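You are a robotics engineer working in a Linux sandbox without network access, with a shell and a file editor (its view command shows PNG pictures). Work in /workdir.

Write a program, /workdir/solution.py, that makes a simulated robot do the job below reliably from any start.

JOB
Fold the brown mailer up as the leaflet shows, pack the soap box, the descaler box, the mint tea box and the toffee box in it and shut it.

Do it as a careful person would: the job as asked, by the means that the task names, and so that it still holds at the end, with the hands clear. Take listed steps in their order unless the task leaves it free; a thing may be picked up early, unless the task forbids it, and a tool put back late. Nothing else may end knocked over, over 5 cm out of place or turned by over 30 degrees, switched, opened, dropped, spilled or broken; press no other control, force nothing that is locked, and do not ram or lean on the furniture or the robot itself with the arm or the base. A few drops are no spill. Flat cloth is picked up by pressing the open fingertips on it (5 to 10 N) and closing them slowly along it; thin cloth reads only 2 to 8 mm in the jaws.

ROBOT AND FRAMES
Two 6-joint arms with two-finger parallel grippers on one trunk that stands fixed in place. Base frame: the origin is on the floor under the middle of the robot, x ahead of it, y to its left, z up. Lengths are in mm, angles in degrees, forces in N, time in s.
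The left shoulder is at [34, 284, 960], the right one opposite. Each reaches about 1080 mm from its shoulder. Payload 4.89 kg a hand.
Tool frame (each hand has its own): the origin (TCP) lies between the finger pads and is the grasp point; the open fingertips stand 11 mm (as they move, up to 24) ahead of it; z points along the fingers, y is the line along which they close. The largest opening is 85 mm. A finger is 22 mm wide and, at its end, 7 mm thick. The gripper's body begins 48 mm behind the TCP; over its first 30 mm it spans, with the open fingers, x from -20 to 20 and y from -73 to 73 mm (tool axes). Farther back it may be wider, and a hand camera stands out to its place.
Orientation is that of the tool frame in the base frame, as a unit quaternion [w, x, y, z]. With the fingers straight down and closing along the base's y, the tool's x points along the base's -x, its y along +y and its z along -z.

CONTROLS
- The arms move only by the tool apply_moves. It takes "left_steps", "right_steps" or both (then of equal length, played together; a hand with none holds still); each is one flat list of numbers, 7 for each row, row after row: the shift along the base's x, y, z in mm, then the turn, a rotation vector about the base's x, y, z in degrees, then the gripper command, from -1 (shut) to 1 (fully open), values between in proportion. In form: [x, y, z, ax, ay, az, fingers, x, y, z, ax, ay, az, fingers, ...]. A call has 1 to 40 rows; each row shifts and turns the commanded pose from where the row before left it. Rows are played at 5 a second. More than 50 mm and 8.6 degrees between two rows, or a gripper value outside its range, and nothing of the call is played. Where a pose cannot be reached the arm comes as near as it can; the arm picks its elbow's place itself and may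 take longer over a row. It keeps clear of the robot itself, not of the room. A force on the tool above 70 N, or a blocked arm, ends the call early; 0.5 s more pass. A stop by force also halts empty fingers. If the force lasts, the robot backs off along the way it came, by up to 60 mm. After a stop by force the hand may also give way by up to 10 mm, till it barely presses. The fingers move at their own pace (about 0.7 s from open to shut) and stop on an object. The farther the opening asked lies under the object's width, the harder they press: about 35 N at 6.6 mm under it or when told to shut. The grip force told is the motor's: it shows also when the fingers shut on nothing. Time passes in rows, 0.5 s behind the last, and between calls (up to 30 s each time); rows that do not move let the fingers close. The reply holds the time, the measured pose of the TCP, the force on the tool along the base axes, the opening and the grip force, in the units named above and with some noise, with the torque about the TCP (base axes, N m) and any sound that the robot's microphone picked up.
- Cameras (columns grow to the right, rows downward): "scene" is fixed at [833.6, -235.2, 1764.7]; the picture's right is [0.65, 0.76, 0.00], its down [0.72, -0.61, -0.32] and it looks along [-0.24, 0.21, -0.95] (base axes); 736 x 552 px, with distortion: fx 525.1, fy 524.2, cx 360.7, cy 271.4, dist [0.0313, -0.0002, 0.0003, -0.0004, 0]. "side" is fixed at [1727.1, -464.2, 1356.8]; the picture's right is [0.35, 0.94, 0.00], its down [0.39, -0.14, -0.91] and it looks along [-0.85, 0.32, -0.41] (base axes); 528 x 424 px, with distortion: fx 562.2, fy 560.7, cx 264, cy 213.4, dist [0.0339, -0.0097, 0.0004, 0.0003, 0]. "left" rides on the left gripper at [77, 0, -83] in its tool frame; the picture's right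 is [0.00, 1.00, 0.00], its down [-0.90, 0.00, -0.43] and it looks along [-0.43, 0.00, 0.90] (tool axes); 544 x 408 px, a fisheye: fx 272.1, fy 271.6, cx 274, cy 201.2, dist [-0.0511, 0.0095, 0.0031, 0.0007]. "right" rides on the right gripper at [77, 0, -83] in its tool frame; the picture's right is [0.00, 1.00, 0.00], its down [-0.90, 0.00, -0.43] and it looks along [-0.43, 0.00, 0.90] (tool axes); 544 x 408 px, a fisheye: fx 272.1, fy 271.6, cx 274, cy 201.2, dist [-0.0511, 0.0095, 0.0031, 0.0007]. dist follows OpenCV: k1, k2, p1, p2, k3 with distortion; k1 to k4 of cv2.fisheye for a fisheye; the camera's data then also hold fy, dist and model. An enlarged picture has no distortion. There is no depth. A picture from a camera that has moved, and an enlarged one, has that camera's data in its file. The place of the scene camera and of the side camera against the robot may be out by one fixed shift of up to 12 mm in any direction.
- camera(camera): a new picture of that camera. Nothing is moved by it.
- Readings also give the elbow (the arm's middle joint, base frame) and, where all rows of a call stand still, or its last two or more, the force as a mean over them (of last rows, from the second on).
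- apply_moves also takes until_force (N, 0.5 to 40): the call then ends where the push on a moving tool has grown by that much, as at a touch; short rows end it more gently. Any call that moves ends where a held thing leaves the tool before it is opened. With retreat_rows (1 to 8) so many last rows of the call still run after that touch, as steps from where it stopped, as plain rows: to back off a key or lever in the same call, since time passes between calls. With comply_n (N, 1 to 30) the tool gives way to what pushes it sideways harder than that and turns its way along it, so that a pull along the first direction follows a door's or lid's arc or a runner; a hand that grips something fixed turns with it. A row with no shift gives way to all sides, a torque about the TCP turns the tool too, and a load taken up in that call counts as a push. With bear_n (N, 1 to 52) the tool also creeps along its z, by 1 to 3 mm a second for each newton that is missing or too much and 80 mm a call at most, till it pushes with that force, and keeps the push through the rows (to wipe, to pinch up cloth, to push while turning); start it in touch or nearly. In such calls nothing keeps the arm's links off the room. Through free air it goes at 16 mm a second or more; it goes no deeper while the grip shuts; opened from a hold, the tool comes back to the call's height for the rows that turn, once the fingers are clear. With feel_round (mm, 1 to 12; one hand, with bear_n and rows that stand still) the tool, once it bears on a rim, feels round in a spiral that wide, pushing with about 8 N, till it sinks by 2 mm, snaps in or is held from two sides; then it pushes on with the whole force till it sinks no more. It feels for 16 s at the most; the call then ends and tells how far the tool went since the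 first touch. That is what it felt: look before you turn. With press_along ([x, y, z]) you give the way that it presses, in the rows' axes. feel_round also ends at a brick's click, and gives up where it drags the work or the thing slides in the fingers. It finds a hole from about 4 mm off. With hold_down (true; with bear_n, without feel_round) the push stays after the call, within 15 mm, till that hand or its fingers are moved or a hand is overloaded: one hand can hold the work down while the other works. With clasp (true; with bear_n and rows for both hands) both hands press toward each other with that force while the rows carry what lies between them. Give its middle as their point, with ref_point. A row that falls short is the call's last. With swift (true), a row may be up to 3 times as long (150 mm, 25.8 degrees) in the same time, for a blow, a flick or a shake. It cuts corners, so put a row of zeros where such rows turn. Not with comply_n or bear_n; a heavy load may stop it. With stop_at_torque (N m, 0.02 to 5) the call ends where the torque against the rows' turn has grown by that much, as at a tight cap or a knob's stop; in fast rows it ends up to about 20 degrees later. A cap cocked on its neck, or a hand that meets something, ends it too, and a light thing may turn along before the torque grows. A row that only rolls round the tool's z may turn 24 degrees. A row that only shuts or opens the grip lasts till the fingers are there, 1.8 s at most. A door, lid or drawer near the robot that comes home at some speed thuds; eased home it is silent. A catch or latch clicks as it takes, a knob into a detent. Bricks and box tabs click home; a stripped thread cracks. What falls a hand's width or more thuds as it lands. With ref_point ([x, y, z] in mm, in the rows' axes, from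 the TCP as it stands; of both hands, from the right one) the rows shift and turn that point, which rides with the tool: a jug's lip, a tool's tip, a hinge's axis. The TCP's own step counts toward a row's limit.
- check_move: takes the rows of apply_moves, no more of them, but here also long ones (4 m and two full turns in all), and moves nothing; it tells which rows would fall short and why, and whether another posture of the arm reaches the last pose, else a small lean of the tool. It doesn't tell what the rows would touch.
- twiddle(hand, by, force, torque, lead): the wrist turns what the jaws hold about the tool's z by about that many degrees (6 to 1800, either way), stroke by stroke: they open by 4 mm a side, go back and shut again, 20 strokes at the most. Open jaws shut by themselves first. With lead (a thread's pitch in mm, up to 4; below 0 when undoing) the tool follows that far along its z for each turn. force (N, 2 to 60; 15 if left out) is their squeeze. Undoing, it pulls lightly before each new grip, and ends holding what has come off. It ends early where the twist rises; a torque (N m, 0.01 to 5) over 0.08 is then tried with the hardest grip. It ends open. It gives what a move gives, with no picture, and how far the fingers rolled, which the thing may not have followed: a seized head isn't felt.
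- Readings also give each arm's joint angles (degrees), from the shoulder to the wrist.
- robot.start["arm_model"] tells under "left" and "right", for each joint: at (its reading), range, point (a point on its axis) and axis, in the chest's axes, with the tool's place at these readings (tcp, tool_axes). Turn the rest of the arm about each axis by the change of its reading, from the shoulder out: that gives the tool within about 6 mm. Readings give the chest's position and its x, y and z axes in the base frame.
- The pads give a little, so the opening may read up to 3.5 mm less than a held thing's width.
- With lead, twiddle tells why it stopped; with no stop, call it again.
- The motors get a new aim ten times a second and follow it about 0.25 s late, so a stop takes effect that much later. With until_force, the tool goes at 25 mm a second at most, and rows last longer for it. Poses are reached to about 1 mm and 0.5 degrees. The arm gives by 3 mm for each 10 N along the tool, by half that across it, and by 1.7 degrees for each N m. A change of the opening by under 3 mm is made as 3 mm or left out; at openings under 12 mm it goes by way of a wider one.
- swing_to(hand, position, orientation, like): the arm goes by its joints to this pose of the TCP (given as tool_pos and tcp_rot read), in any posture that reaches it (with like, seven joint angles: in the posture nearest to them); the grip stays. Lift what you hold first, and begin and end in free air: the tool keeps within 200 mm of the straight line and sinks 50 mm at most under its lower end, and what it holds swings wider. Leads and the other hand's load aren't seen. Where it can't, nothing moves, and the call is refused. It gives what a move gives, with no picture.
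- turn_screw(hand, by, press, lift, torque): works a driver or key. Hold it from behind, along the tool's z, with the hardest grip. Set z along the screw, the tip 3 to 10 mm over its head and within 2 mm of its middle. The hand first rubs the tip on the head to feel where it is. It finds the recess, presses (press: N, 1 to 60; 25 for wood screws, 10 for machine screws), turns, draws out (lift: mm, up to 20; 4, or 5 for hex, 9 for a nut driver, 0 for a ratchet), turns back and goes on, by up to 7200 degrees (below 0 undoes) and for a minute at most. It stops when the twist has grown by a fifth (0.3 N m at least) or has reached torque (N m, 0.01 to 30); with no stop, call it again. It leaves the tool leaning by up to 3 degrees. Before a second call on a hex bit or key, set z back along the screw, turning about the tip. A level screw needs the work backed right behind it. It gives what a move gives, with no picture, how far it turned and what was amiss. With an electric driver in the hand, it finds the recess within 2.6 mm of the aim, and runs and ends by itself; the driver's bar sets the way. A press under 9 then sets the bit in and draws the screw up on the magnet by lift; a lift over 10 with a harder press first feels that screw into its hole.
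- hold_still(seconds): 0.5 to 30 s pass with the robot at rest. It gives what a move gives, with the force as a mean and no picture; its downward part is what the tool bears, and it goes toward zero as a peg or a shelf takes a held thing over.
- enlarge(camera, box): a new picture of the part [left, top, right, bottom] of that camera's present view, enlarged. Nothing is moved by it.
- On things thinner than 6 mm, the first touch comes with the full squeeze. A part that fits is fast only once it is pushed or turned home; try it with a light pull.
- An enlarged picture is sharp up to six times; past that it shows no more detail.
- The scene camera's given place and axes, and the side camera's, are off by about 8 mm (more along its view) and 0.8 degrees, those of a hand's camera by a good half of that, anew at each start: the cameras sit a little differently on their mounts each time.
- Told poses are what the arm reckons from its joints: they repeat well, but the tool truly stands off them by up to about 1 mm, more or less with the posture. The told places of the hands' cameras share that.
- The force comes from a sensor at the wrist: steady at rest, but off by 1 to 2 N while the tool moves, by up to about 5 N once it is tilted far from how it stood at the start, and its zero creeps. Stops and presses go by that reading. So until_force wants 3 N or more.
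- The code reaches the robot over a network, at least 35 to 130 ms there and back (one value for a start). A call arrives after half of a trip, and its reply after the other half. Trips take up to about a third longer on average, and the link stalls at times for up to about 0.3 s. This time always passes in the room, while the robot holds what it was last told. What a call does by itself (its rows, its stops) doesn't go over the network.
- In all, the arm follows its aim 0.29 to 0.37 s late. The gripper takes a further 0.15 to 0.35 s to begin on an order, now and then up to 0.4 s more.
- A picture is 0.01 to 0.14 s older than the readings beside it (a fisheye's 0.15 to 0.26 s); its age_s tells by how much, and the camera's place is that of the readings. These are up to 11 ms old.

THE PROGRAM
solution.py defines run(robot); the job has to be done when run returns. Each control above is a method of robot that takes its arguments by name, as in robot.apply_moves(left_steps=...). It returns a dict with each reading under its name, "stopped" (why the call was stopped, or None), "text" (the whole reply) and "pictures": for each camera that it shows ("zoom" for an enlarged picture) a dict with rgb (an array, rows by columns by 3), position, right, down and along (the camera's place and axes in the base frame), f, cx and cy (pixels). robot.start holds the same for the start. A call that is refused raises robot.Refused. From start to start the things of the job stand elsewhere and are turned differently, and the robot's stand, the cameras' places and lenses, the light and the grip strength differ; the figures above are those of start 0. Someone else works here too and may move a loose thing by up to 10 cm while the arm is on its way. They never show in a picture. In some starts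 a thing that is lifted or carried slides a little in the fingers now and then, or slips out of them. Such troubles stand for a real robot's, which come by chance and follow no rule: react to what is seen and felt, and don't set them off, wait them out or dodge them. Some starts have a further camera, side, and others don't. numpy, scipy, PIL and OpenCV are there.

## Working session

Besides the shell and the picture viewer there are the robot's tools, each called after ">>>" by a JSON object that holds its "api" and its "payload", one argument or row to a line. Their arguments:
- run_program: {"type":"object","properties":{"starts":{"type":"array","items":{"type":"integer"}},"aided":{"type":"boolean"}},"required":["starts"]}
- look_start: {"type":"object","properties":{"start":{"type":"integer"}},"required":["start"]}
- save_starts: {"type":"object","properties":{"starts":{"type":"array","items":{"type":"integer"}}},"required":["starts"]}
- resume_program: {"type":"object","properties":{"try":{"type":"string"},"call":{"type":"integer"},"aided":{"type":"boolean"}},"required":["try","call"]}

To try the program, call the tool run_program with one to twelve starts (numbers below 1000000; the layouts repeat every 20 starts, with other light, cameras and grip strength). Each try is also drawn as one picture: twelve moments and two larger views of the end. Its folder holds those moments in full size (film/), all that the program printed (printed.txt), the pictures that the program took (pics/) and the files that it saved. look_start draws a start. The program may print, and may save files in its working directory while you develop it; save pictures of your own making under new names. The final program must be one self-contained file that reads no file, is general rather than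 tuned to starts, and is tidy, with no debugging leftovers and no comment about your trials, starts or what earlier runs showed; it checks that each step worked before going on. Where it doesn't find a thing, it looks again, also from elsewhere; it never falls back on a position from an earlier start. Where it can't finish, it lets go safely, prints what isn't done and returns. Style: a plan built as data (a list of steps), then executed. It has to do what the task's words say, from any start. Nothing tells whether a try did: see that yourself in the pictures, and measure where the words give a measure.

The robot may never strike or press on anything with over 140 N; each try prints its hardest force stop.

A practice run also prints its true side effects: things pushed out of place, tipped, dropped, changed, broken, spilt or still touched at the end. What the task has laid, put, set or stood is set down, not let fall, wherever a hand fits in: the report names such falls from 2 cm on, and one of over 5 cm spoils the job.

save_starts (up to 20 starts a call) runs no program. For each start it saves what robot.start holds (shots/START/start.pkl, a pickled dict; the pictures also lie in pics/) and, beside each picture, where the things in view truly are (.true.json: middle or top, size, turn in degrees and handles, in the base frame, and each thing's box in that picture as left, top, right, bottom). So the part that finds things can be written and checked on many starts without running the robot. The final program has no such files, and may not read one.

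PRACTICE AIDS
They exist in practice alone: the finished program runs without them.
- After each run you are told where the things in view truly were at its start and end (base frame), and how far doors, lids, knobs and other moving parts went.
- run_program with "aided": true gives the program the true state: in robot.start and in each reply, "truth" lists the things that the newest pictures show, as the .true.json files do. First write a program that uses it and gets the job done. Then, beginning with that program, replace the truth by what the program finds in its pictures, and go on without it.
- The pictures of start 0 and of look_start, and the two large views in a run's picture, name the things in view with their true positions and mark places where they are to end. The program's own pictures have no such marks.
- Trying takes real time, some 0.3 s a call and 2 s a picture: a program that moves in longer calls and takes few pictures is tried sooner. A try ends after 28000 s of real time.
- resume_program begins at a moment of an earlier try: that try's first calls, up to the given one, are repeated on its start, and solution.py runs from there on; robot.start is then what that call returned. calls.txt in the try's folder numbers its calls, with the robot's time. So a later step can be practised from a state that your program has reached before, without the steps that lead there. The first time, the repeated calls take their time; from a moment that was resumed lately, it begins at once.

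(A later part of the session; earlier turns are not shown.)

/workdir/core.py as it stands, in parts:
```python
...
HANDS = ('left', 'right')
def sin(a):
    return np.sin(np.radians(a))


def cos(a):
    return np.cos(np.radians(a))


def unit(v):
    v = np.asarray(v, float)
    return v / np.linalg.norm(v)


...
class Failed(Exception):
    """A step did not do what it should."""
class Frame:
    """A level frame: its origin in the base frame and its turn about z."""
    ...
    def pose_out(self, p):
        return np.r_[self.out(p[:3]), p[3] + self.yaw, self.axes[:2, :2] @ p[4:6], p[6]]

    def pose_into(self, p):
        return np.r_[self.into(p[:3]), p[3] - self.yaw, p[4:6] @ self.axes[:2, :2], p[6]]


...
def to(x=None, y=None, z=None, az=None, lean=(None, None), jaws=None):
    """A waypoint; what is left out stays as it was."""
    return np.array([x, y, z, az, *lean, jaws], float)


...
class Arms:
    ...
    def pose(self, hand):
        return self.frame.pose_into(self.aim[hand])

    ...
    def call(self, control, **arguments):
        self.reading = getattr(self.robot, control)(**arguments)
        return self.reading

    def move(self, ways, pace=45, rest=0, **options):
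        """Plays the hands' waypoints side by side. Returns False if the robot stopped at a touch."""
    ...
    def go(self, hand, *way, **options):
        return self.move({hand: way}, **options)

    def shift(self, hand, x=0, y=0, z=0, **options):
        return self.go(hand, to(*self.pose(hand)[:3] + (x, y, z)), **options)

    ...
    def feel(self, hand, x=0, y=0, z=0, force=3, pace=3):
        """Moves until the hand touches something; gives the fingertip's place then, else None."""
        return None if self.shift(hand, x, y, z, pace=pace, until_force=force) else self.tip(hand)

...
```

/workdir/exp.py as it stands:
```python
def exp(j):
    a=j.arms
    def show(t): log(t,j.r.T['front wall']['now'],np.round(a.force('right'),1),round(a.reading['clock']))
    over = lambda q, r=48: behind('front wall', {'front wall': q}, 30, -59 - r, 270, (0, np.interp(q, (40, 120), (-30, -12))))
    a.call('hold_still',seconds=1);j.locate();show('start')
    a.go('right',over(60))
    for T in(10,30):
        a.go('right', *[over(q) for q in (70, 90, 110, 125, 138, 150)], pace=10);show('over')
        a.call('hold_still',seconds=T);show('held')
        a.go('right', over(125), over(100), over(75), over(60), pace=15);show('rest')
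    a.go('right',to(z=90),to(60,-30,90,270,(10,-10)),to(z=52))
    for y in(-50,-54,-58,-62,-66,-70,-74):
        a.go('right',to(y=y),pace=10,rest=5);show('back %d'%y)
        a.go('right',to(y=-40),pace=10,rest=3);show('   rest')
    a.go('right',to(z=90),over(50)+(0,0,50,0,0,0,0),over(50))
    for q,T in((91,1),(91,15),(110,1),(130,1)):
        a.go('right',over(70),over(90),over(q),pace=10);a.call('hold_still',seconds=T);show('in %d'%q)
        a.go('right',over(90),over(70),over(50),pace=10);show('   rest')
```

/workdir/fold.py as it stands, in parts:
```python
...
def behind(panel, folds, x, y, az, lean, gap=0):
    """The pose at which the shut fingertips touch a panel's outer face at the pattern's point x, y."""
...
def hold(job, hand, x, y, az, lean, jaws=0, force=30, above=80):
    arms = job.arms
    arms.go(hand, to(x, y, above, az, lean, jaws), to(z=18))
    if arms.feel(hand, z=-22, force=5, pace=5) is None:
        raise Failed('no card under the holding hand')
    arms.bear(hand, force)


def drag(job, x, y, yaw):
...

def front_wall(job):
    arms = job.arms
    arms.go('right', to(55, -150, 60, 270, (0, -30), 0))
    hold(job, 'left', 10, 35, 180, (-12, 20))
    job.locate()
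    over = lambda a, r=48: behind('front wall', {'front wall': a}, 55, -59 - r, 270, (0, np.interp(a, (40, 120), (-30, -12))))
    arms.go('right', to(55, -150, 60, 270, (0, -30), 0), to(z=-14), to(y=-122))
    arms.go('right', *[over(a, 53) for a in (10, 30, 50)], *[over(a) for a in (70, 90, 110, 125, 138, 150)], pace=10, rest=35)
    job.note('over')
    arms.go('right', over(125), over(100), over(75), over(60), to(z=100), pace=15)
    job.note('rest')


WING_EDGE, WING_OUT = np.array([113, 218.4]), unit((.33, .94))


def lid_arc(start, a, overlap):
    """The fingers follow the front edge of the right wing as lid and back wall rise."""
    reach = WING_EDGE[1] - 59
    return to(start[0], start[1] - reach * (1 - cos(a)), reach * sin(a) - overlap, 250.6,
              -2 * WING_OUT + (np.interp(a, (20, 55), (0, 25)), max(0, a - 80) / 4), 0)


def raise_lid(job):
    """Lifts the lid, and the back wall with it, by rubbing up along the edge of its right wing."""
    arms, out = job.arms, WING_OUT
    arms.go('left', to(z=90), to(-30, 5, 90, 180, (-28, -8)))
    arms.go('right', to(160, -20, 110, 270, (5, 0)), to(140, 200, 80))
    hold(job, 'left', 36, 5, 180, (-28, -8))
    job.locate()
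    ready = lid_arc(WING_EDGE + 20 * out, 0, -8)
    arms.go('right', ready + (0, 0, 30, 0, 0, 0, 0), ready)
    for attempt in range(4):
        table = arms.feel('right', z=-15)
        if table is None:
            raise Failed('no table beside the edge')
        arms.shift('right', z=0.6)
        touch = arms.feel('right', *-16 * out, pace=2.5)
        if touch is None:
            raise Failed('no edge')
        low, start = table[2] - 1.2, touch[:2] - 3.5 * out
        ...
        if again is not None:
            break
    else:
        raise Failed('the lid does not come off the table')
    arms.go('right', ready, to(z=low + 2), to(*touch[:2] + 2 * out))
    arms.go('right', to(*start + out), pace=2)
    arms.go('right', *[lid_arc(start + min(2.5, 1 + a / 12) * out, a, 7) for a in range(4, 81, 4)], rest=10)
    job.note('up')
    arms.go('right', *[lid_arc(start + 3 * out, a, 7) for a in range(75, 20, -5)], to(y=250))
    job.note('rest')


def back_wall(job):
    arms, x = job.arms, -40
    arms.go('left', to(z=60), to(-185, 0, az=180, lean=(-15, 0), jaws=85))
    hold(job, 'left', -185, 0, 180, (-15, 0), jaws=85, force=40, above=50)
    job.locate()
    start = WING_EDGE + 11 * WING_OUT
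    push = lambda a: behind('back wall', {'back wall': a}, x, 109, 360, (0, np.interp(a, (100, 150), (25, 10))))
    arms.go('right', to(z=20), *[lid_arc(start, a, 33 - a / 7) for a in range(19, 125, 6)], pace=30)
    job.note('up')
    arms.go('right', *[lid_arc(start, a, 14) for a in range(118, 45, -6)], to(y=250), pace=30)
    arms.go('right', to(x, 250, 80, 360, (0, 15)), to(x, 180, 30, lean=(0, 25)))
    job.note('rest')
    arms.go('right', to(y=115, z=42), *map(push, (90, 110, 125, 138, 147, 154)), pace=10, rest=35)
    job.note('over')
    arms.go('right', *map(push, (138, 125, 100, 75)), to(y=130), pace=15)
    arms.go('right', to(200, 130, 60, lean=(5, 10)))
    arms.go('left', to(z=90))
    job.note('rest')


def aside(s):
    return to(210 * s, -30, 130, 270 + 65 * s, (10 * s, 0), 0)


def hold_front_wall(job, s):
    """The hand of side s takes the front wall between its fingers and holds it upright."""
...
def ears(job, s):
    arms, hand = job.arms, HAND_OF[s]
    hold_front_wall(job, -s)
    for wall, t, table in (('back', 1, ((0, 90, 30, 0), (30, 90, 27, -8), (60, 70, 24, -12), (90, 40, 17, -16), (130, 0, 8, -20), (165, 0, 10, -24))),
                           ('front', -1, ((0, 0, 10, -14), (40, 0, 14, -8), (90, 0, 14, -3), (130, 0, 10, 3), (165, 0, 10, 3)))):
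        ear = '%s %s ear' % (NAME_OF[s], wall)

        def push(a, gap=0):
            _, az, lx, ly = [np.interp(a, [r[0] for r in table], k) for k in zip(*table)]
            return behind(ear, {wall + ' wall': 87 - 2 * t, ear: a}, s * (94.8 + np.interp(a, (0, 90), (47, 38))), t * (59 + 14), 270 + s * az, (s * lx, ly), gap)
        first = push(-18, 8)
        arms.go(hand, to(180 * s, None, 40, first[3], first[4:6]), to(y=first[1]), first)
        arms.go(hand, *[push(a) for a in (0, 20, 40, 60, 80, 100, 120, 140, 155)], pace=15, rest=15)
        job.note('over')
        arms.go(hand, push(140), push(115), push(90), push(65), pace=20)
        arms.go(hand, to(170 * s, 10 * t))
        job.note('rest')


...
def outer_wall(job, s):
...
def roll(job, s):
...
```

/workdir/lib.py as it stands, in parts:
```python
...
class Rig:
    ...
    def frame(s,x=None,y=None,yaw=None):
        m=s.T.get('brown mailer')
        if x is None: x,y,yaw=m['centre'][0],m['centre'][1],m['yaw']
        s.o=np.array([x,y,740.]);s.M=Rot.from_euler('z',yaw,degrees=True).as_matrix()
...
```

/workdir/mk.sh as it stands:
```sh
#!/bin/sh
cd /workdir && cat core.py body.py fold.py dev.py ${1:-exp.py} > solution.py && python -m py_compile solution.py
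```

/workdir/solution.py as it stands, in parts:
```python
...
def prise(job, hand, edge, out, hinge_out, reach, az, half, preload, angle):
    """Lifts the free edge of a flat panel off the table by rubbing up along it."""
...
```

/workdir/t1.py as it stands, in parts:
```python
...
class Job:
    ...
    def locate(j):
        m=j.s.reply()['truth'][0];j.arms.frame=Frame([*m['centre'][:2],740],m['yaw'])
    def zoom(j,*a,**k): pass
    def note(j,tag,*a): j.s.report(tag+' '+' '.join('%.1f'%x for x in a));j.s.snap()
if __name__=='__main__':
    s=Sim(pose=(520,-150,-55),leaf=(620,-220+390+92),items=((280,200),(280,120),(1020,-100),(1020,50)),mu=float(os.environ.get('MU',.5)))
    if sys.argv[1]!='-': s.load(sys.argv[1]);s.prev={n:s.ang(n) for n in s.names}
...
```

```bash
cd /workdir && python - <<'E'
s=open('fold.py').read()
s=s.replace("def lid_arc(start, a, overlap):","def lid_arc(start, a, overlap, lean=0):").replace("np.interp(a, (20, 55), (0, 25))","np.interp(a, (20, 50), (lean, 25))")
s=s.replace("lid_arc(start + 3 * out, a, 7)","lid_arc(start + 3 * out, a, 7, 25)").replace("33 - a / 7)","33 - a / 7, 25)").replace("((0, 90, 30, 0), (30, 90, 27, -8), (60, 70, 24, -12)","((0, 90, 30, -4), (30, 90, 27, -12), (60, 70, 24, -15)")
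open('fold.py','w').write(s)
E
python t1.py z a 'raise_lid(j);back_wall(j);assert s.ang("back wall")>70' | tail -4 && python t1.py a b 'ears(j,-1);ears(j,1)' | grep 'be=' && python t1.py b c 'outer_wall(j,1);outer_wall(j,-1)' >/dev/null && python t1.py c d 'roll(j,-1);roll(j,1)'
```

```text
up  t=72 (518 -151 -56) bw=116 lid=12 lwt=-2 liw=2 rlw=4 | L>liw:40 R>rlw:1 | lleaf=27 Rlin~rlw=3
rest  t=81 (518 -151 -56) bw=52 lid=3 rlw=2 | R>rlw:1 L>liw:40 | lleaf=27 Rcou~lid=3 Rcou~tf=2
over  t=93 (515 -153 -56) bw=146 lbe=-17 rbe=-17 | L>liw:40 R+coupler>lid:1 R+back>bw:2 R>bw:16 | lleaf=27 Rcou~lid=0 Rcou~tf=6
rest  t=99 (515 -153 -56) bw=85 lbe=-2 rbe=-2 | R>bw:3 L>liw:40 R+back>bw:0 | lleaf=27 Rcou~lid=1
over  t=116 (516 -154 -57) bw=74 lbe=150 | R>fw:82 L-back>lbe:1 L>lbe:2 | lleaf=-30 Lblo~llw=0
rest  t=120 (515 -154 -56) lbe=86 | R>fw:74 L>lbe:1 L-back>lbe:0 | 
over  t=152 (515 -153 -56) rbe=150 | L>fw:84 R_block>rlw:1 R+back>rbe:1 R>rbe:2 | Rblo~rlw=-1
rest  t=156 (515 -154 -56) rbe=85 | L>fw:70 R>rbe:1 R+back>rbe:0 | 
nudged  t=217 (515 -153 -56) bw=85 lid=4 | R>fw:70 L>tf:0 | 
up  t=221 (515 -153 -56) lfe=89 lbe=89 low=86 lwt=6 liw=5 | R>fw:70 L-back>liw:1 | 
roll  t=222 (515 -154 -56) low=90 lwt=15 liw=11 | R>fw:70 L-back>liw:2 | 
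roll  t=223 (515 -154 -56) lwt=39 | R>fw:75 L-back>liw:2 L>liw:2 | 
roll  t=225 (515 -154 -56) lwt=65 | R>fw:81 L>liw:2 | 
roll  t=226 (515 -154 -56) lwt=87 | R>fw:70 L>liw:2 | 
roll  t=227 (515 -154 -56) lwt=103 | R>fw:70 L>liw:2 | 
roll  t=228 (515 -153 -56) lwt=105 liw=29 | R>fw:70 L>liw:2 | 
roll  t=229 (515 -153 -56) lwt=107 liw=46 | R>fw:70 L>liw:2 | 
roll  t=230 (515 -153 -56) liw=59 | R>fw:70 L>liw:2 | 
pinch 8.7 t=232 (515 -153 -56) lwt=90 liw=90 | R>fw:70 L>low:36 L>liw:37 | 
rest  t=234 (515 -154 -56)  | R>fw:70 | 
held  t=242 (516 -153 -56)  | L>fw:70 | 
nudged  t=252 (515 -153 -56) bw=88 | L>fw:70 R>tf:0 | 
up  t=256 (515 -153 -56) rfe=89 rbe=89 row=86 rwt=6 riw=5 | L>fw:70 R+back>riw:1 | 
roll  t=257 (515 -152 -56) row=90 rwt=15 riw=11 | L>fw:70 R+back>riw:2 | 
roll  t=258 (515 -152 -56) rwt=39 | L>fw:70 R+back>riw:2 R>riw:2 | 
roll  t=260 (515 -152 -56) rwt=65 | L>fw:72 R>riw:2 | 
roll  t=261 (515 -152 -56) rwt=87 | L>fw:72 R>riw:2 | 
roll  t=262 (515 -152 -56) rwt=103 | L>fw:70 R>riw:2 | 
roll  t=263 (516 -153 -56) rwt=106 riw=27 | L>fw:70 R>riw:2 | 
roll  t=264 (516 -153 -56) rwt=108 riw=45 | L>fw:75 R>riw:2 | 
roll  t=265 (516 -153 -56) riw=58 | L>fw:70 R>riw:2 | 
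pinch 8.6 t=267 (515 -152 -56) rwt=90 riw=90 | L>fw:70 R>row:36 R>riw:37 | 
rest  t=269 (515 -152 -56)  | L>fw:70 | 
```

```bash
cd /workdir && cat > exp.py <<'E'
def exp(j):
    j.arms.call('hold_still',seconds=.5);j.locate()
    raise_lid(j);back_wall(j);ears(j,-1);ears(j,1);j.zoom('side');outer_wall(j,1);outer_wall(j,-1);j.zoom('side');roll(j,-1);j.zoom('side');roll(j,1);j.zoom('side')
E
./mk.sh
```

```text
(no output)
```

>>> {"api": "resume_program", "payload": {
  "try": "013_start0",
  "call": 20,
  "aided": true
}}

```text
start 0: the program ran to its end; ended at 80 s after 19 calls; force stops 0; side effects: welcome is still touched; picture: runs/016_start0/film.png
truly, at the start (base frame, mm): brown mailer middle [632.0, -95.0, 741.0], turned -5.0 degrees; soap box middle [433.0, 116.0, 749.0], turned 87.0 degrees; brown mailer inside top [632.0, -91.0, 743.0], turned -5.0 degrees; descaler box middle [303.0, 104.0, 748.0], turned 34.0 degrees; mint tea box middle [987.0, -96.0, 749.0], turned 14.0 degrees; toffee box middle [829.0, 18.0, 748.0], turned -130.0 degrees; leaflet middle [562.0, 314.0, 873.0], turned 5.0 degrees; brown mailer tuck flap middle [657.0, 166.0, 741.0], turned to -0.0 degrees (shut 90.0, open 0.0); brown mailer left lid wing middle [540.0, 93.0, 741.0], turned to 0.0 degrees (shut 90.0, open 0.0); brown mailer front wall middle [623.0, -184.0, 741.0], turned to 0.0 degrees (shut 90.0, open 0.0); brown mailer right front ear middle [744.0, -194.0, 741.0], turned to -0.0 degrees (shut 90.0, open 0.0); brown mailer lid middle [649.0, 82.0, 741.0], turned to -0.0 degrees (shut 90.0, open 0.0); brown mailer left front ear middle [503.0, -171.0, 741.0], turned to -0.0 degrees (shut 90.0, open 0.0); brown mailer left back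 ear middle [519.0, 4.0, 741.0], turned to 0.0 degrees (shut 90.0, open 0.0); brown mailer back wall middle [640.0, -6.0, 741.0], turned to -0.0 degrees (shut 90.0, open 0.0); brown mailer right outer wall middle [760.0, -107.0, 741.0], turned to -0.0 degrees (shut 90.0, open 0.0)
truly, at the end (base frame, mm): brown mailer middle [551.0, -151.0, 741.0], turned -23.0 degrees; soap box middle [433.0, 116.0, 749.0], turned 87.0 degrees; brown mailer inside top [552.0, -148.0, 743.0], turned -23.0 degrees; descaler box middle [303.0, 104.0, 748.0], turned 34.0 degrees; mint tea box middle [987.0, -96.0, 749.0], turned 14.0 degrees; toffee box middle [829.0, 18.0, 748.0], turned -130.0 degrees; brown mailer right lid wing middle [721.0, -29.0, 742.0], turned to -0.0 degrees (shut 90.0, open 0.0); brown mailer front wall middle [526.0, -209.0, 771.0], turned to 82.8 degrees (shut 90.0, open 0.0); brown mailer back wall middle [585.0, -69.0, 742.0], turned to 0.1 degrees (shut 90.0, open 0.0); brown mailer right outer wall middle [670.0, -201.0, 742.0], turned to 0.1 degrees (shut 90.0, open 0.0); brown mailer lid middle [619.0, 12.0, 742.0], turned to -0.2 degrees (shut 90.0, open 0.0); brown mailer right front ear middle [636.0, -260.0, 770.0], turned to -9.5 degrees (shut 90.0, open 0.0); brown mailer right back ear middle [696.0, -117.0, 742.0], turned to 0.1 degrees (shut 90.0, open 0.0); brown mailer tuck flap middle [652.0, 90.0, 742.0], turned to 0.4 degrees (shut 90.0, open 0.0); brown mailer right wall top middle [701.0, -214.0, 742.0], turned to -0.1 degrees (shut 90.0, open 0.0); brown mailer left outer wall middle [432.0, -101.0, 742.0], turned to 0.1 degrees (shut 90.0, open 0.0)
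truly, parts that move: brown mailer tuck flap turns from 90 (shut) to 0 (open) degrees: -0 at the start, -0 to 0.4 on the way, 0.4 at the end; brown mailer left lid wing turns from 90 (shut) to 0 (open) degrees: 0 at the start, 0 to 0 on the way, 0 at the end; brown mailer front wall turns from 90 (shut) to 0 (open) degrees: 0 at the start, 0 to 82.8 on the way, 82.8 at the end; brown mailer right front ear turns from 90 (shut) to 0 (open) degrees: -0 at the start, -9.6 to -0 on the way, -9.5 at the end; brown mailer lid turns from 90 (shut) to 0 (open) degrees: -0 at the start, -1.3 to -0 on the way, -0.2 at the end; brown mailer left front ear turns from 90 (shut) to 0 (open) degrees: -0 at the start, -9.6 to -0 on the way, -9.6 at the end; brown mailer left back ear turns from 90 (shut) to 0 (open) degrees: 0 at the start, 0 to 0.1 on the way, 0 at the end; brown mailer back wall turns from 90 (shut) to 0 (open) degrees: -0 at the start, -0 to 0.9 on the way, 0.1 at the end
```

```bash
cd /workdir && cat runs/016*/log.txt
```

```text
#13 t66 loaded 0.3 0.3 (551 -151 741 -23 0) L(-6 1 30) R(3 9 1) fw=82 rfe=-9 lfe=-9
#14 t71 prised (550 -151 741 -23 0) L(-6 1 30) R(0 -1 -0)
#16 t76 again (551 -151 741 -23 0) L(-6 0 30) R(-0 0 -0) lid=-1
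FAILED Failed('no edge') [('run', 515), ('exp', 519), ('raise_lid', 348)]
#19 t80 fail (551 -151 741 -23 0) L(-6 0 30) R(-0 -0 -0) lid=0
```

```bash
cd /workdir
python - <<'E'
s=open('fold.py').read()
a=s.index("WING_EDGE, WING_OUT");b=s.index("    arms.go('right', to(x, 250, 80")
s=s[:a]+'''WING_EDGE, WING_OUT = np.array([107, 220.5]), unit((.33, .94))


def lid_arc(start, a, overlap):
    """The fingers follow the front edge of the right wing as lid and back wall rise."""
    reach = WING_EDGE[1] - 59
    return to(start[0], start[1] - reach * (1 - cos(a)), reach * sin(a) - overlap, 340.6,
              -2 * WING_OUT + (np.interp(a, (45, 80), (0, 12)), max(0, a - 80) / 4), 0)


def raise_lid(job):
    """Lifts the lid, and the back wall with it, by rubbing up along the edge of its right wing."""
    arms, out = job.arms, WING_OUT
    arms.go('left', to(z=90), to(-30, 5, 90, 180, (-28, -8)))
    arms.go('right', to(160, -20, 110, 270, (5, 0)), to(140, 200, 80))
    hold(job, 'left', 30, 5, 180, (-28, -8))
    job.locate()
    ready = lid_arc(WING_EDGE + 21 * out, 0, -9)
    arms.go('right', ready + (0, 0, 30, 0, 0, 0, 0), ready)
    for attempt in range(4):
        table = arms.feel('right', z=-16)
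        if table is None:
            raise Failed('no table beside the edge')
        arms.shift('right', z=0.6)
        touch = arms.feel('right', *-21 * out, pace=2.5)
        if touch is None:
            raise Failed('no edge')
        low, start = table[2] - 1.5, touch[:2] - 3.5 * out
        arms.go('right', to(z=low), to(*start), pace=2)
        job.note('loaded', table[2], (touch[:2] - WING_EDGE) @ out - 7)
        arms.go('right', *[lid_arc(start + min(1.5, a / 8) * out, a, -low) for a in range(3, 49, 3)], pace=10, rest=8)
        job.note('prised')
        arms.go('right', *[lid_arc(start + (6 - a / 10) * out, a, -low) for a in range(45, 14, -3)], to(*ready[:2]), ready, pace=10)
        again = arms.feel('right', *start - ready[:2] - 2 * out, pace=2.5)
        job.note('again')
        arms.go('right', ready)
        if again is not None:
            break
    else:
        raise Failed('the lid does not come off the table')
    start = touch[:2] + 6 * out
    arms.go('right', to(z=low + 3), to(*start - 2 * out), pace=4)
    arms.go('right', *[lid_arc(start + min(0, a / 12 - 2) * out, a, 14) for a in range(8, 81, 4)], rest=10)
    job.note('up')
    arms.go('right', *[lid_arc(start + out, a, 14) for a in range(75, 20, -5)], to(y=250))
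    job.note('rest')


def back_wall(job):
    arms, x = job.arms, -40
    arms.go('left', to(z=60), to(-185, 0, az=180, lean=(-15, 0), jaws=85))
    hold(job, 'left', -185, 0, 180, (-15, 0), jaws=85, force=40, above=50)
    job.locate()
    start = WING_EDGE + 13 * WING_OUT
    push = lambda a: behind('back wall', {'back wall': a}, x, 109, 360, (0, np.interp(a, (100, 150), (25, 10))))
    arms.go('right', to(z=22), *[lid_arc(start, a, 30 - a / 8) for a in range(19, 125, 6)], pace=30)
    job.note('up')
    arms.go('right', *[lid_arc(start, a, 14) for a in range(118, 45, -6)], to(y=250), pace=30)
'''+s[b:]
open('fold.py','w').write(s)
E
python t1.py z a 'raise_lid(j);back_wall(j);assert s.ang("back wall")>70' && ./mk.sh
```

```text
loaded 0.2 -0.0 t=43 (522 -149 -54)  | L>base:31 R>table:7 R>rlw:4 | 
prised  t=48 (521 -149 -55) bw=2 lid=2 | L>base:30 R>rlw:7 | 
again  t=54 (521 -149 -55)  | L>base:30 R+back>rlw:3 | 
up  t=63 (521 -149 -55) bw=66 lid=22 rlw=4 | L>base:30 R+back>rlw:4 | 
rest  t=66 (521 -149 -55) bw=25 lid=7 rlw=2 | L>base:30 R+back>rlw:1 | Rlin~lid=6 Rcou~tf=8 Rlin~tf=7
up  t=77 (518 -151 -56) bw=96 lid=42 lwt=-2 liw=2 rlw=4 | L>liw:40 R+coupler>lid:24 R+back>rlw:1 R>rlw:1 | lleaf=27 Rcou~lid=-2 Rlin~lid=3 Rblo~tf=2 Rpal~tf=6 Rcou~tf=3 Rlin~tf=6 Rcou~rlw=5 Rlin~rlw=9
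FAILED the arm was stopped: force over 70 [('back_wall', 153)]
fail  t=83 (506 -155 -58) bw=0 lid=25 tf=109 rlw=1 | R>rlw:1 L>liw:40 R+back>rlw:2 R+coupler>tf:9 R+back>tf:18 R>lid:11 R>tf:36 | lleaf=27 Rcou~tf=-1 Rlin~tf=5
```

```bash
cd /workdir && python - <<'E'
s=open('fold.py').read()
a=s.index("WING_EDGE, WING_OUT");b=s.index("def raise_lid")
s=s[:a]+'''WING_EDGE, WING_OUT = np.array([111, 219.1]), unit((.33, .94))


def lid_arc(start, a, overlap, az=340.6, lean=0):
    """The fingers follow the front edge of the right wing as lid and back wall rise."""
    reach = WING_EDGE[1] - 59
    return to(start[0], start[1] - reach * (1 - cos(a)), reach * sin(a) - overlap, az,
              -2 * WING_OUT + (lean, max(0, a - 80) / 4), 0)


'''+s[b:]
a=s.index("    start = touch[:2] + 6 * out");b=s.index("    job.note('rest')\n\n\ndef back_wall")
s=s[:a]+'''    start = touch[:2] + 4 * out
    arms.go('right', to(z=40), to(az=250.6), to(z=low + 3))
    arms.go('right', to(*start - 2.5 * out), pace=4)
    job.note('loaded')
    arms.go('right', *[lid_arc(start + min(-1, a / 12 - 2.5) * out, a, 11, 250.6, np.interp(a, (15, 50), (0, 27))) for a in range(6, 83, 4)], rest=10)
    job.note('up')
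    arms.go('right', *[lid_arc(start, a, 11, 250.6, 27) for a in range(75, 20, -5)], to(y=250))
'''+s[b:]
s=s.replace("WING_EDGE + 13 * WING_OUT","WING_EDGE + 11 * WING_OUT").replace("a, 30 - a / 8)","a, 32 - a / 8, 250.6, 27)").replace("lid_arc(start, a, 14)","lid_arc(start, a, 16, 250.6, 27)").replace("'left', 30, 5,","'left', 34, 5,")
open('fold.py','w').write(s)
E
python t1.py z a 'raise_lid(j);back_wall(j);assert s.ang("back wall")>70' && ./mk.sh
```

```text
loaded 0.2 -0.0 t=43 (522 -149 -54)  | L>base:30 R>table:6 R>rlw:4 | 
prised  t=48 (521 -149 -55) bw=30 lid=26 rlw=2 | L>base:30 R>rlw:7 | 
again  t=54 (521 -149 -55) bw=2 lid=3 | L>base:30 R+back>rlw:3 | 
loaded  t=60 (521 -149 -55)  | L>base:30 R>rlw:7 | 
up  t=67 (521 -149 -55) bw=68 lid=23 rlw=6 | L>base:30 R>rlw:7 | 
rest  t=70 (521 -149 -55) bw=25 lid=7 rlw=1 | L>base:30 R>rlw:1 | 
up  t=81 (518 -151 -56) bw=113 lid=18 lwt=-2 liw=2 rlw=4 | L>liw:40 R>rlw:1 | lleaf=27 Rlin~rlw=5
rest  t=90 (518 -151 -56) bw=50 lid=8 rlw=2 | R>rlw:1 L>liw:40 | lleaf=27 Rcou~lid=6 Rcou~tf=6
over  t=102 (515 -153 -56) bw=146 lbe=-17 rbe=-17 | R+coupler>lid:1 L>liw:40 R+back>bw:2 R>bw:16 | lleaf=27 Rcou~lid=1 Rcou~tf=6
rest  t=108 (515 -153 -56) bw=86 lbe=-2 rbe=-2 | R>bw:3 L>liw:40 R+back>bw:0 | lleaf=27 Rcou~lid=2
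```

>>> {"api": "resume_program", "payload": {
  "try": "013_start0",
  "call": 20,
  "aided": true
}}

```text
start 0: the program ran to its end; ended at 157 s after 46 calls; force stops 0; side effects: welcome is still touched; welcome front is still touched; picture: runs/017_start0/film.png
truly, at the start (base frame, mm): brown mailer middle [632.0, -95.0, 741.0], turned -5.0 degrees; soap box middle [433.0, 116.0, 749.0], turned 87.0 degrees; brown mailer inside top [632.0, -91.0, 743.0], turned -5.0 degrees; descaler box middle [303.0, 104.0, 748.0], turned 34.0 degrees; mint tea box middle [987.0, -96.0, 749.0], turned 14.0 degrees; toffee box middle [829.0, 18.0, 748.0], turned -130.0 degrees; leaflet middle [562.0, 314.0, 873.0], turned 5.0 degrees; brown mailer tuck flap middle [657.0, 166.0, 741.0], turned to -0.0 degrees (shut 90.0, open 0.0); brown mailer left lid wing middle [540.0, 93.0, 741.0], turned to 0.0 degrees (shut 90.0, open 0.0); brown mailer front wall middle [623.0, -184.0, 741.0], turned to 0.0 degrees (shut 90.0, open 0.0); brown mailer right front ear middle [744.0, -194.0, 741.0], turned to -0.0 degrees (shut 90.0, open 0.0); brown mailer lid middle [649.0, 82.0, 741.0], turned to -0.0 degrees (shut 90.0, open 0.0); brown mailer left front ear middle [503.0, -171.0, 741.0], turned to -0.0 degrees (shut 90.0, open 0.0); brown mailer left back ear middle [519.0, 4.0, 741.0], turned to 0.0 degrees (shut 90.0, open 0.0); brown mailer back wall middle [640.0, -6.0, 741.0], turned to -0.0 degrees (shut 90.0, open 0.0); brown mailer right outer wall middle [760.0, -107.0, 741.0], turned to -0.0 degrees (shut 90.0, open 0.0)
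truly, at the end (base frame, mm): brown mailer middle [544.0, -164.0, 741.0], turned -23.0 degrees; soap box middle [433.0, 116.0, 749.0], turned 87.0 degrees; brown mailer inside top [546.0, -160.0, 743.0], turned -23.0 degrees; descaler box middle [303.0, 104.0, 748.0], turned 34.0 degrees; mint tea box middle [987.0, -96.0, 749.0], turned 14.0 degrees; toffee box middle [829.0, 18.0, 748.0], turned -130.0 degrees; brown mailer lid middle [612.0, -3.0, 770.0], turned to 4.8 degrees (shut 90.0, open 0.0); brown mailer left lid wing middle [512.0, 40.0, 770.0], turned to -1.2 degrees (shut 90.0, open 0.0); brown mailer front wall middle [517.0, -229.0, 769.0], turned to 67.8 degrees (shut 90.0, open 0.0); brown mailer back wall middle [579.0, -82.0, 748.0], turned to 11.5 degrees (shut 90.0, open 0.0); brown mailer tuck flap middle [643.0, 71.0, 794.0], turned to 0.3 degrees (shut 90.0, open 0.0); brown mailer right outer wall middle [663.0, -214.0, 742.0], turned to 0.0 degrees (shut 90.0, open 0.0); brown mailer left back ear middle [467.0, -36.0, 747.0], turned to 0.0 degrees (shut 90.0, open 0.0); brown mailer right back ear middle [690.0, -130.0, 747.0], turned to 0.1 degrees (shut 90.0, open 0.0); brown mailer right front ear middle [627.0, -279.0, 767.0], turned to -9.5 degrees (shut 90.0, open 0.0); brown mailer right wall top middle [694.0, -227.0, 742.0], turned to -0.1 degrees (shut 90.0, open 0.0)
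truly, parts that move: brown mailer tuck flap turns from 90 (shut) to 0 (open) degrees: -0 at the start, -0 to 0.4 on the way, 0.3 at the end; brown mailer left lid wing turns from 90 (shut) to 0 (open) degrees: 0 at the start, -1.2 to 0 on the way, -1.2 at the end; brown mailer front wall turns from 90 (shut) to 0 (open) degrees: 0 at the start, 0 to 82.8 on the way, 67.8 at the end; brown mailer right front ear turns from 90 (shut) to 0 (open) degrees: -0 at the start, -9.6 to -0 on the way, -9.5 at the end; brown mailer lid turns from 90 (shut) to 0 (open) degrees: -0 at the start, -1.3 to 20.8 on the way, 4.8 at the end; brown mailer left front ear turns from 90 (shut) to 0 (open) degrees: -0 at the start, -9.6 to -0 on the way, -9.5 at the end; brown mailer left back ear turns from 90 (shut) to 0 (open) degrees: 0 at the start, 0 to 0.1 on the way, 0 at the end; brown mailer back wall turns from 90 (shut) to 0 (open) degrees: -0 at the start, -0 to 32 on the way, 11.5 at the end
```

```bash
cd /workdir && cat runs/017*/log.txt
```

```text
#13 t67 loaded 0.2 -0.1 (551 -150 741 -23 0) L(-6 2 30) R(3 7 1) fw=82 rfe=-9 lfe=-9
#14 t72 prised (551 -151 741 -23 0) L(-5 2 30) R(-0 0 -0)
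#16 t79 again (551 -151 741 -23 0) L(-5 2 30) R(0 -0 -1) lid=-1
#21 t87 loaded -0.0 -2.5 (551 -151 741 -23 0) L(-4 1 30) R(2 5 8)
#22 t93 prised (551 -151 741 -23 0) L(-4 1 30) R(0 0 -1)
#24 t100 again (551 -151 741 -23 0) L(-4 1 30) R(0 0 0)
#29 t107 loaded -0.0 -2.3 (551 -151 741 -23 0) L(-4 -0 30) R(4 10 4)
#30 t113 prised (551 -151 741 -23 0) L(-3 -1 29) R(3 5 2) bw=32 lid=20 rlw=8
#32 t119 again (551 -152 741 -23 0) L(-3 -1 30) R(2 1 0) bw=9 lid=6 rlw=0
#35 t126 loaded (551 -152 741 -23 0) L(-3 -1 30) R(4 8 2) lid=7
#36 t132 up (551 -152 741 -23 0) L(-3 -1 29) R(1 0 -0) bw=12 rlw=27
#37 t136 rest (551 -152 741 -23 0) L(-2 -2 30) R(0 -1 -1) lid=4
  SHORT 38 left hand out of reach, approached as far as the arm can: row 1 (row 1: the arm would meet the other arm; short by 11.0 mm and 1.0 degrees)
  SHORT 39 left hand out of reach, approached as far as the arm can: row 1 (row 1: the arm would meet the other arm; short by 43.0 mm and 3.0 degrees)
#42 t146 up (544 -164 741 -23 0) L(-1 -13 38) R(-0 -1 0) fw=69
#44 t155 rest (544 -164 741 -23 0) L(-0 -14 38) R(-2 1 0) bw=8 fw=67 rlw=30 llw=-1
  SHORT 45 right hand out of reach, approached as far as the arm can: row 4 (row 4: the arm would meet the other arm; short by 8.0 mm and 0.0 degrees)
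FAILED Refused('row 1 steps farther than a row can; nothing moved') [('run', 518), ('exp', 522), ('back_wall', 384), ('go', 163), ('move', 138), ('play', 146), ('call', 123), ('f', 494), ('call', 67), ('_answer', 53)]
#46 t157 fail (544 -164 741 -23 0) L(-0 -14 38) R(-1 -0 -0) bw=11
```

```bash
cd /workdir
python - <<'E'
s=open('fold.py').read()
a=s.index("def front_wall(");b=s.index("def aside(")
s=s[:a]+'''def front_wall(job):
    arms = job.arms
    arms.go('right', to(80, -150, 60, 270, (15, -30), 0))
    hold(job, 'left', 10, 35, 180, (-20, 12))
    job.locate()
    over = lambda a, r=48: behind('front wall', {'front wall': a}, np.interp(a, (30, 110), (80, 45)), -59 - r, 270, (np.interp(a, (90, 130), (15, 0)), np.interp(a, (40, 120), (-30, -12))))
    arms.go('right', to(80, -150, 60), to(z=-14), to(y=-122))
    arms.go('right', *[over(a, 53) for a in (10, 30, 50)], *[over(a) for a in (70, 90, 110, 125, 138, 150)], pace=10, rest=35)
    job.note('over')
    arms.go('right', over(125), over(100), over(75), over(60), to(z=100), pace=15)
    job.note('rest')


def under_lid(a):
    """The slanted fingers lie under the right edge of the tuck flap, with the lid raised by this angle."""
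    return to(72, 70 + 186 * cos(a), 186 * sin(a) - 29, 270, (45, max(0, a - 70) / 3), 0)


def raise_lid(job):
    arms = job.arms
    arms.go('right', to(170, -60, 110, 270, (20, 0)), to(130, 256, 50, lean=(45, 0)), to(z=-40))
    arms.go('right', *map(under_lid, range(-3, 70, 6)), pace=25, rest=10)
    job.note('up')
    arms.go('right', *map(under_lid, range(63, 10, -6)), pace=25)
    job.note('rest')


def back_wall(job):
    arms = job.arms
    arms.go('left', to(z=60), to(-185, 0, az=180, lean=(-15, 0), jaws=85))
    hold(job, 'left', -185, 0, 180, (-15, 0), jaws=85, force=40, above=50)
    job.locate()
    arms.go('right', *map(under_lid, range(15, 125, 6)), pace=25, rest=5)
    job.note('up')
    arms.go('right', *map(under_lid, range(117, 40, -6)), pace=25)
    job.note('rest')
    crease_back(job)


def crease_back(job):
    arms, x = job.arms, -30
    push = lambda a: behind('back wall', {'back wall': a}, x, 109, 340, (0, np.interp(a, (100, 150), (25, 10))))
    arms.go('right', to(y=250), to(x, 250, 80, 340, (0, 15)), to(x, 180, 30, lean=(0, 25)))
    arms.go('right', to(y=115, z=42), *map(push, (90, 110, 125, 138, 147, 154)), pace=10, rest=35)
    job.note('over')
    arms.go('right', *map(push, (138, 125, 100, 75)), to(y=130), pace=15)
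    arms.go('right', to(200, 130, 60, lean=(5, 10)))
    arms.go('left', to(z=90))
    job.note('rest')


def carry(job, x, y, yaw):
    arms, hand = job.arms, job.holder
    there = Frame([x, y, 740], yaw)
    arms.move({h: [arms.frame.pose_into(there.pose_out(arms.pose(h)))] for h in HANDS}, pace=12)
    arms.frame = there
    job.note('carried')


'''+s[b:]
open('fold.py','w').write(s)
s=open('t1.py').read().replace("pose=(520,-150,-55)","pose=(500,-175,-90)");open('t1.py','w').write(s)
E
python t1.py - z 'front_wall(j)' && python t1.py z a 'raise_lid(j);back_wall(j);assert s.ang("back wall")>70'
cat > exp.py <<'E'
def exp(j):
    a=j.arms;a.call('hold_still',seconds=.5);j.locate()
    hold(j, 'left', -185, 0, 150, (-17, 12), jaws=85, force=40, above=50);j.locate()
    crease_back(j);hold_front_wall(j,1);carry(j,540,-135,-45);j.locate()
    ears(j,-1);ears(j,1);j.zoom('side');outer_wall(j,1);outer_wall(j,-1);j.zoom('side');roll(j,-1);j.zoom('side');roll(j,1);j.zoom('side')
E
./mk.sh
```

```text
over  t=24 (502 -175 -90) fw=144 lfe=-13 rfe=-13 | L>base:30 R>fw:14 | 
rest  t=27 (502 -175 -90) fw=85 lfe=-2 rfe=-2 | L>base:30 R>fw:4 | 
up  t=37 (502 -175 -90) bw=38 lid=44 tf=5 | L>base:41 R+back>tf:2 L+coupler>lid:24 R>tf:7 | lcard=29 Lcou~lid=1 Rlin~lid=7 Rcou~tf=1 Rlin~tf=6
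rest  t=39 (502 -175 -90) bw=16 lid=16 tf=2 | L>base:30 R>tf:0 R+back>tf:1 | Lcou~lid=5 Rlin~lid=10 Rcou~tf=-0 Rlin~tf=6
up  t=51 (501 -175 -90) bw=107 lid=35 lwt=-2 liw=2 | L>liw:40 R+back>tf:1 R>tf:1 R>lid:1 | lleaf=12 Rcou~tf=1 Rlin~tf=7
rest  t=54 (501 -175 -90) bw=49 lid=18 | R>lid:1 L>liw:40 R>tf:0 | lleaf=12 Rcou~tf=-1 Rlin~tf=5
over  t=71 (495 -176 -92) bw=146 lid=14 lbe=-16 rbe=-16 | L>liw:40 R+coupler>lid:0 R+back>bw:2 R>bw:17 | lleaf=12 Rcou~lid=1
rest  t=77 (495 -176 -92) bw=87 lid=18 lbe=-2 rbe=-2 | R>bw:7 L>liw:40 | lleaf=12
```

>>> {"api": "resume_program", "payload": {
  "try": "013_start0",
  "call": 50,
  "aided": true
}}

```text
start 0: the program ran to its end; ended at 132 s after 8 calls; force stops 1, the hardest at 81 N; side effects: welcome left roll is still touched; welcome left inner is still touched; welcome right dust is still touched; welcome left back ear is still touched; picture: runs/018_start0/film.png
truly, at the start (base frame, mm): brown mailer middle [632.0, -95.0, 741.0], turned -5.0 degrees; soap box middle [433.0, 116.0, 749.0], turned 87.0 degrees; brown mailer inside top [632.0, -91.0, 743.0], turned -5.0 degrees; descaler box middle [303.0, 104.0, 748.0], turned 34.0 degrees; mint tea box middle [987.0, -96.0, 749.0], turned 14.0 degrees; toffee box middle [829.0, 18.0, 748.0], turned -130.0 degrees; leaflet middle [562.0, 314.0, 873.0], turned 5.0 degrees; brown mailer tuck flap middle [657.0, 166.0, 741.0], turned to -0.0 degrees (shut 90.0, open 0.0); brown mailer left lid wing middle [540.0, 93.0, 741.0], turned to 0.0 degrees (shut 90.0, open 0.0); brown mailer front wall middle [623.0, -184.0, 741.0], turned to 0.0 degrees (shut 90.0, open 0.0); brown mailer right front ear middle [744.0, -194.0, 741.0], turned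 to -0.0 degrees (shut 90.0, open 0.0); brown mailer lid middle [649.0, 82.0, 741.0], turned to -0.0 degrees (shut 90.0, open 0.0); brown mailer left front ear middle [503.0, -171.0, 741.0], turned to -0.0 degrees (shut 90.0, open 0.0); brown mailer left back ear middle [519.0, 4.0, 741.0], turned to 0.0 degrees (shut 90.0, open 0.0); brown mailer back wall middle [640.0, -6.0, 741.0], turned to -0.0 degrees (shut 90.0, open 0.0); brown mailer right outer wall middle [760.0, -107.0, 741.0], turned to -0.0 degrees (shut 90.0, open 0.0)
truly, at the end (base frame, mm): brown mailer middle [532.0, -149.0, 769.0], turned -23.0 degrees; soap box middle [433.0, 116.0, 749.0], turned 87.0 degrees; brown mailer inside top [534.0, -145.0, 771.0], turned -23.0 degrees; descaler box middle [303.0, 104.0, 748.0], turned 34.0 degrees; mint tea box middle [987.0, -96.0, 749.0], turned 14.0 degrees; toffee box middle [829.0, 18.0, 748.0], turned -130.0 degrees; brown mailer left wall top middle [384.0, -87.0, 742.0], turned to 6.4 degrees (shut 90.0, open 0.0); brown mailer left inner wall middle [353.0, -74.0, 741.0], turned to 2.2 degrees (shut 90.0, open 0.0); brown mailer right back ear middle [664.0, -129.0, 819.0], turned to 1.2 degrees (shut 90.0, open 0.0); brown mailer left outer wall middle [415.0, -100.0, 746.0], turned to 2.1 degrees (shut 90.0, open 0.0); brown mailer left back ear middle [445.0, -36.0, 773.0], turned to -1.5 degrees (shut 90.0, open 0.0); brown mailer right lid wing middle [626.0, -100.0, 904.0], turned to 79.0 degrees (shut 90.0, open 0.0); brown mailer left front ear middle [392.0, -163.0, 775.0], turned to -9.5 degrees (shut 90.0, open 0.0); brown mailer right outer wall middle [649.0, -197.0, 793.0], turned to -0.3 degrees (shut 90.0, open 0.0); brown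 mailer back wall middle [554.0, -82.0, 797.0], turned to 69.4 degrees (shut 90.0, open 0.0); brown mailer right wall top middle [680.0, -210.0, 799.0], turned to -0.0 degrees (shut 90.0, open 0.0)
truly, parts that move: brown mailer tuck flap turns from 90 (shut) to 0 (open) degrees: -0 at the start, -0 to -0 on the way, -0 at the end; brown mailer left lid wing turns from 90 (shut) to 0 (open) degrees: 0 at the start, 0 to 0 on the way, 0 at the end; brown mailer front wall turns from 90 (shut) to 0 (open) degrees: 0 at the start, 0 to 82.6 on the way, 82.6 at the end; brown mailer right front ear turns from 90 (shut) to 0 (open) degrees: -0 at the start, -0 to -0 on the way, -0 at the end; brown mailer lid turns from 90 (shut) to 0 (open) degrees: -0 at the start, -0 to -0 on the way, -0 at the end; brown mailer left front ear turns from 90 (shut) to 0 (open) degrees: -0 at the start, -9.5 to -0 on the way, -9.5 at the end; brown mailer left back ear turns from 90 (shut) to 0 (open) degrees: 0 at the start, -1.5 to 0 on the way, -1.5 at the end; brown mailer back wall turns from 90 (shut) to 0 (open) degrees: -0 at the start, -0 to 77 on the way, 69.4 at the end
```

```bash
cd /workdir && cat runs/018*/log.txt
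```

```text
  SHORT 7 right hand out of reach, approached as far as the arm can: row 3 (row 3: joint 3 at its end (1 is at the shoulder); short by 4.0 mm and 0.0 degrees)
FAILED Failed('the arm was stopped: stopped in row 31 (right hand): the force on the tool passed its limit at 81 N (the readings are from after the stop); the commanded pose is now the measured one') [('run', 494), ('exp', 499), ('crease_back', 352), ('go', 163), ('move', 138), ('play', 158)]
#8 t132 fail (532 -149 769 -23 11) L(-4 -1 4) R(0 -0 -1) liw=2 lwt=6 rlw=79 lbe=-1 rbe=1 low=2 lfe=-9 bw=69 fw=82
```

View /workdir/runs/018_start0/film.png

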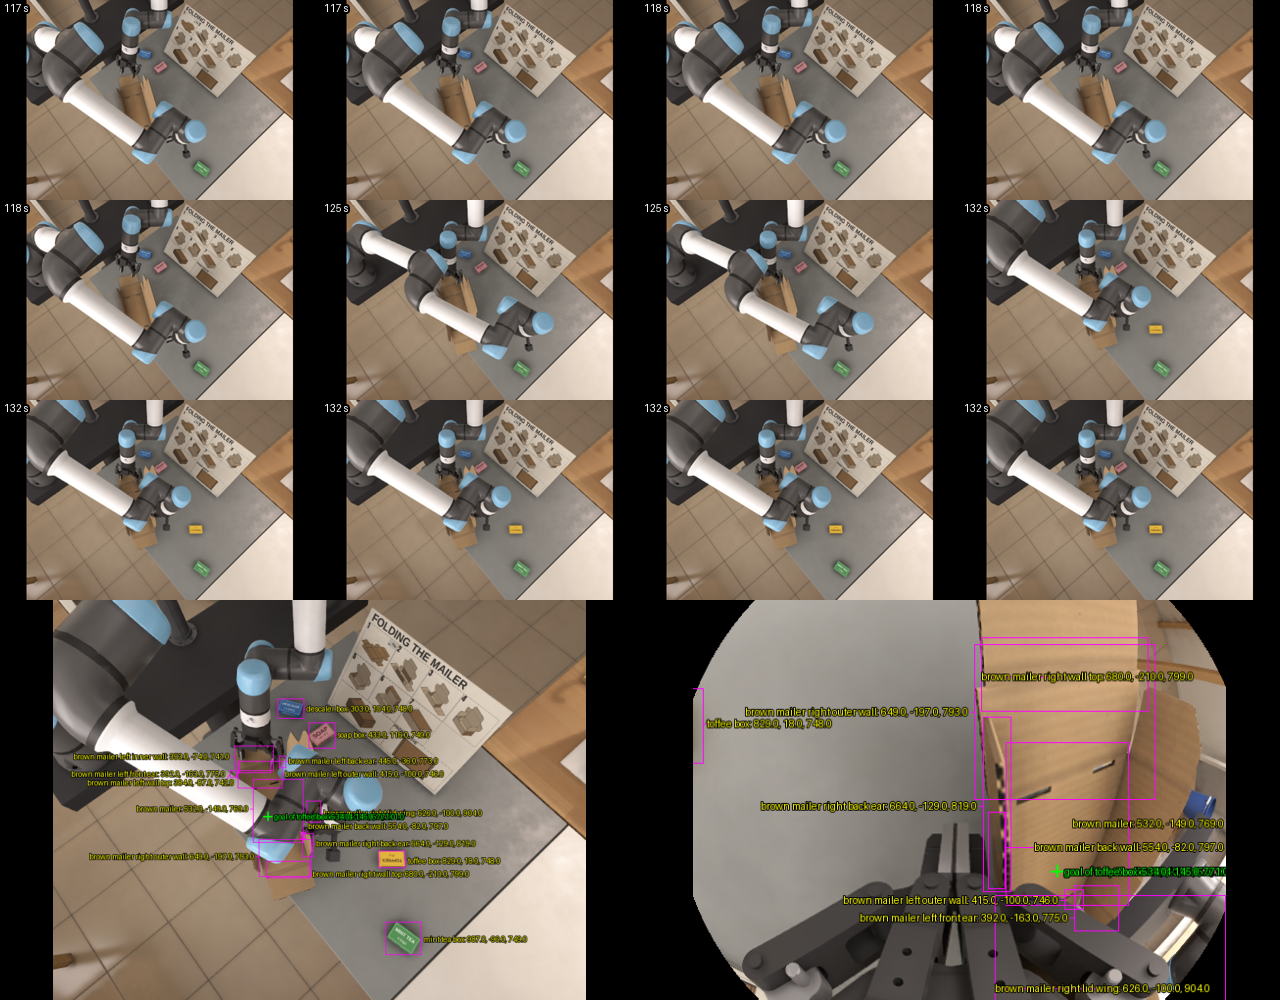

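```bash
cd /workdir && tail -9 runs/018_start0/calls.txt | cut -c1-250; ls runs/018_start0/film
```

```text
50 117.6 s apply_moves
51 117.7 s camera
52 117.8 s camera
53 119.0 s hold_still
54 120.3 s apply_moves
55 121.9 s apply_moves
56 123.9 s apply_moves
57 125.5 s apply_moves
58 132.2 s apply_moves
00_117s.png
01_117s.png
02_118s.png
03_118s.png
04_118s.png
05_125s.png
06_125s.png
07_132s.png
08_132s.png
09_132s.png
10_132s.png
11_132s.png
```

```bash
cd /workdir && python - <<'E'
s=open('fold.py').read()
s=s.replace("hold(job, 'left', 10, 35, 180, (-20, 12))","hold(job, 'left', -10, 22, 180, (-25, 0))").replace("to(72, 70 + 186 * cos(a), 186 * sin(a) - 29, 270, (45,","to(72, 70 + 186 * cos(a), 186 * sin(a) - 26, 270, (50,").replace("lean=(45, 0)","lean=(50, 0)")
s=s.replace("to(y=250), to(x, 250, 80, 340, (0, 15)), to(x, 180, 30, lean=(0, 25))","to(y=240, z=80, lean=(30, 10)), to(x, 220, 50, 340, (0, 18)), to(x, 170, 30, lean=(0, 25))")
open('fold.py','w').write(s)
E
python t1.py - z 'front_wall(j)' && python t1.py z a 'raise_lid(j);back_wall(j);assert s.ang("back wall")>70' && python t1.py a a2 'hold_front_wall(j,1);carry(j,520,-110,-50)'
cat > exp.py <<'E'
def exp(j):
    a=j.arms;edge=-240
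    a.go('left',a.frame.pose_into(to(380,120,1050,180,(0,0),0)))
    drag(j,500,edge+70,-35);drag(j,495,edge+45,-92);drag(j,500,edge+45,-90)
    front_wall(j);raise_lid(j);back_wall(j);hold_front_wall(j,1);carry(j,520,edge+105,-50);j.locate()
    ears(j,-1);ears(j,1);j.zoom('side');outer_wall(j,1);outer_wall(j,-1);j.zoom('side');roll(j,-1);j.zoom('side');roll(j,1);j.zoom('side')
E
./mk.sh
```

```text
over  t=24 (502 -175 -89) fw=145 lfe=-13 rfe=-13 | L>base:30 R>fw:14 | 
rest  t=27 (502 -175 -89) fw=85 lfe=-2 rfe=-2 | L>base:31 R>fw:4 | 
up  t=37 (501 -175 -89) bw=61 lid=10 | L>base:30 R+back>tf:2 R>tf:1 | Rlin~lid=9 Rcou~tf=5 Rlin~tf=10
rest  t=39 (502 -175 -89) bw=23 lid=0 | L>base:30 R>tf:1 R+back>tf:1 | Rcou~tf=5 Rlin~tf=10
up  t=51 (500 -175 -90) bw=122 lid=10 liw=2 | R+back>tf:1 L>liw:40 R>tf:1 R>lid:1 | lleaf=12 Rlin~lid=9 Rcou~tf=4 Rlin~tf=10
rest  t=54 (500 -175 -90) bw=57 lid=1 | L>liw:40 R>lid:1 R>tf:0 | lleaf=12 Rcou~tf=3 Rlin~tf=8 Rcou~rlw=10
over  t=71 (494 -176 -91) bw=146 lbe=-17 rbe=-17 | L>liw:40 R+coupler>lid:1 R+back>bw:2 R>bw:16 | lleaf=12 Rcou~lid=1 Rcam~tf=8
rest  t=76 (494 -176 -91) bw=84 lbe=-2 rbe=-2 | R>bw:7 L>liw:40 R+coupler>lid:0 | lleaf=12 Rcou~lid=4
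held  t=82 (494 -176 -91) fw=90 bw=82 | R>fw:70 | 
carried  t=85 (520 -110 -50) bw=74 | R>fw:79 | 
```

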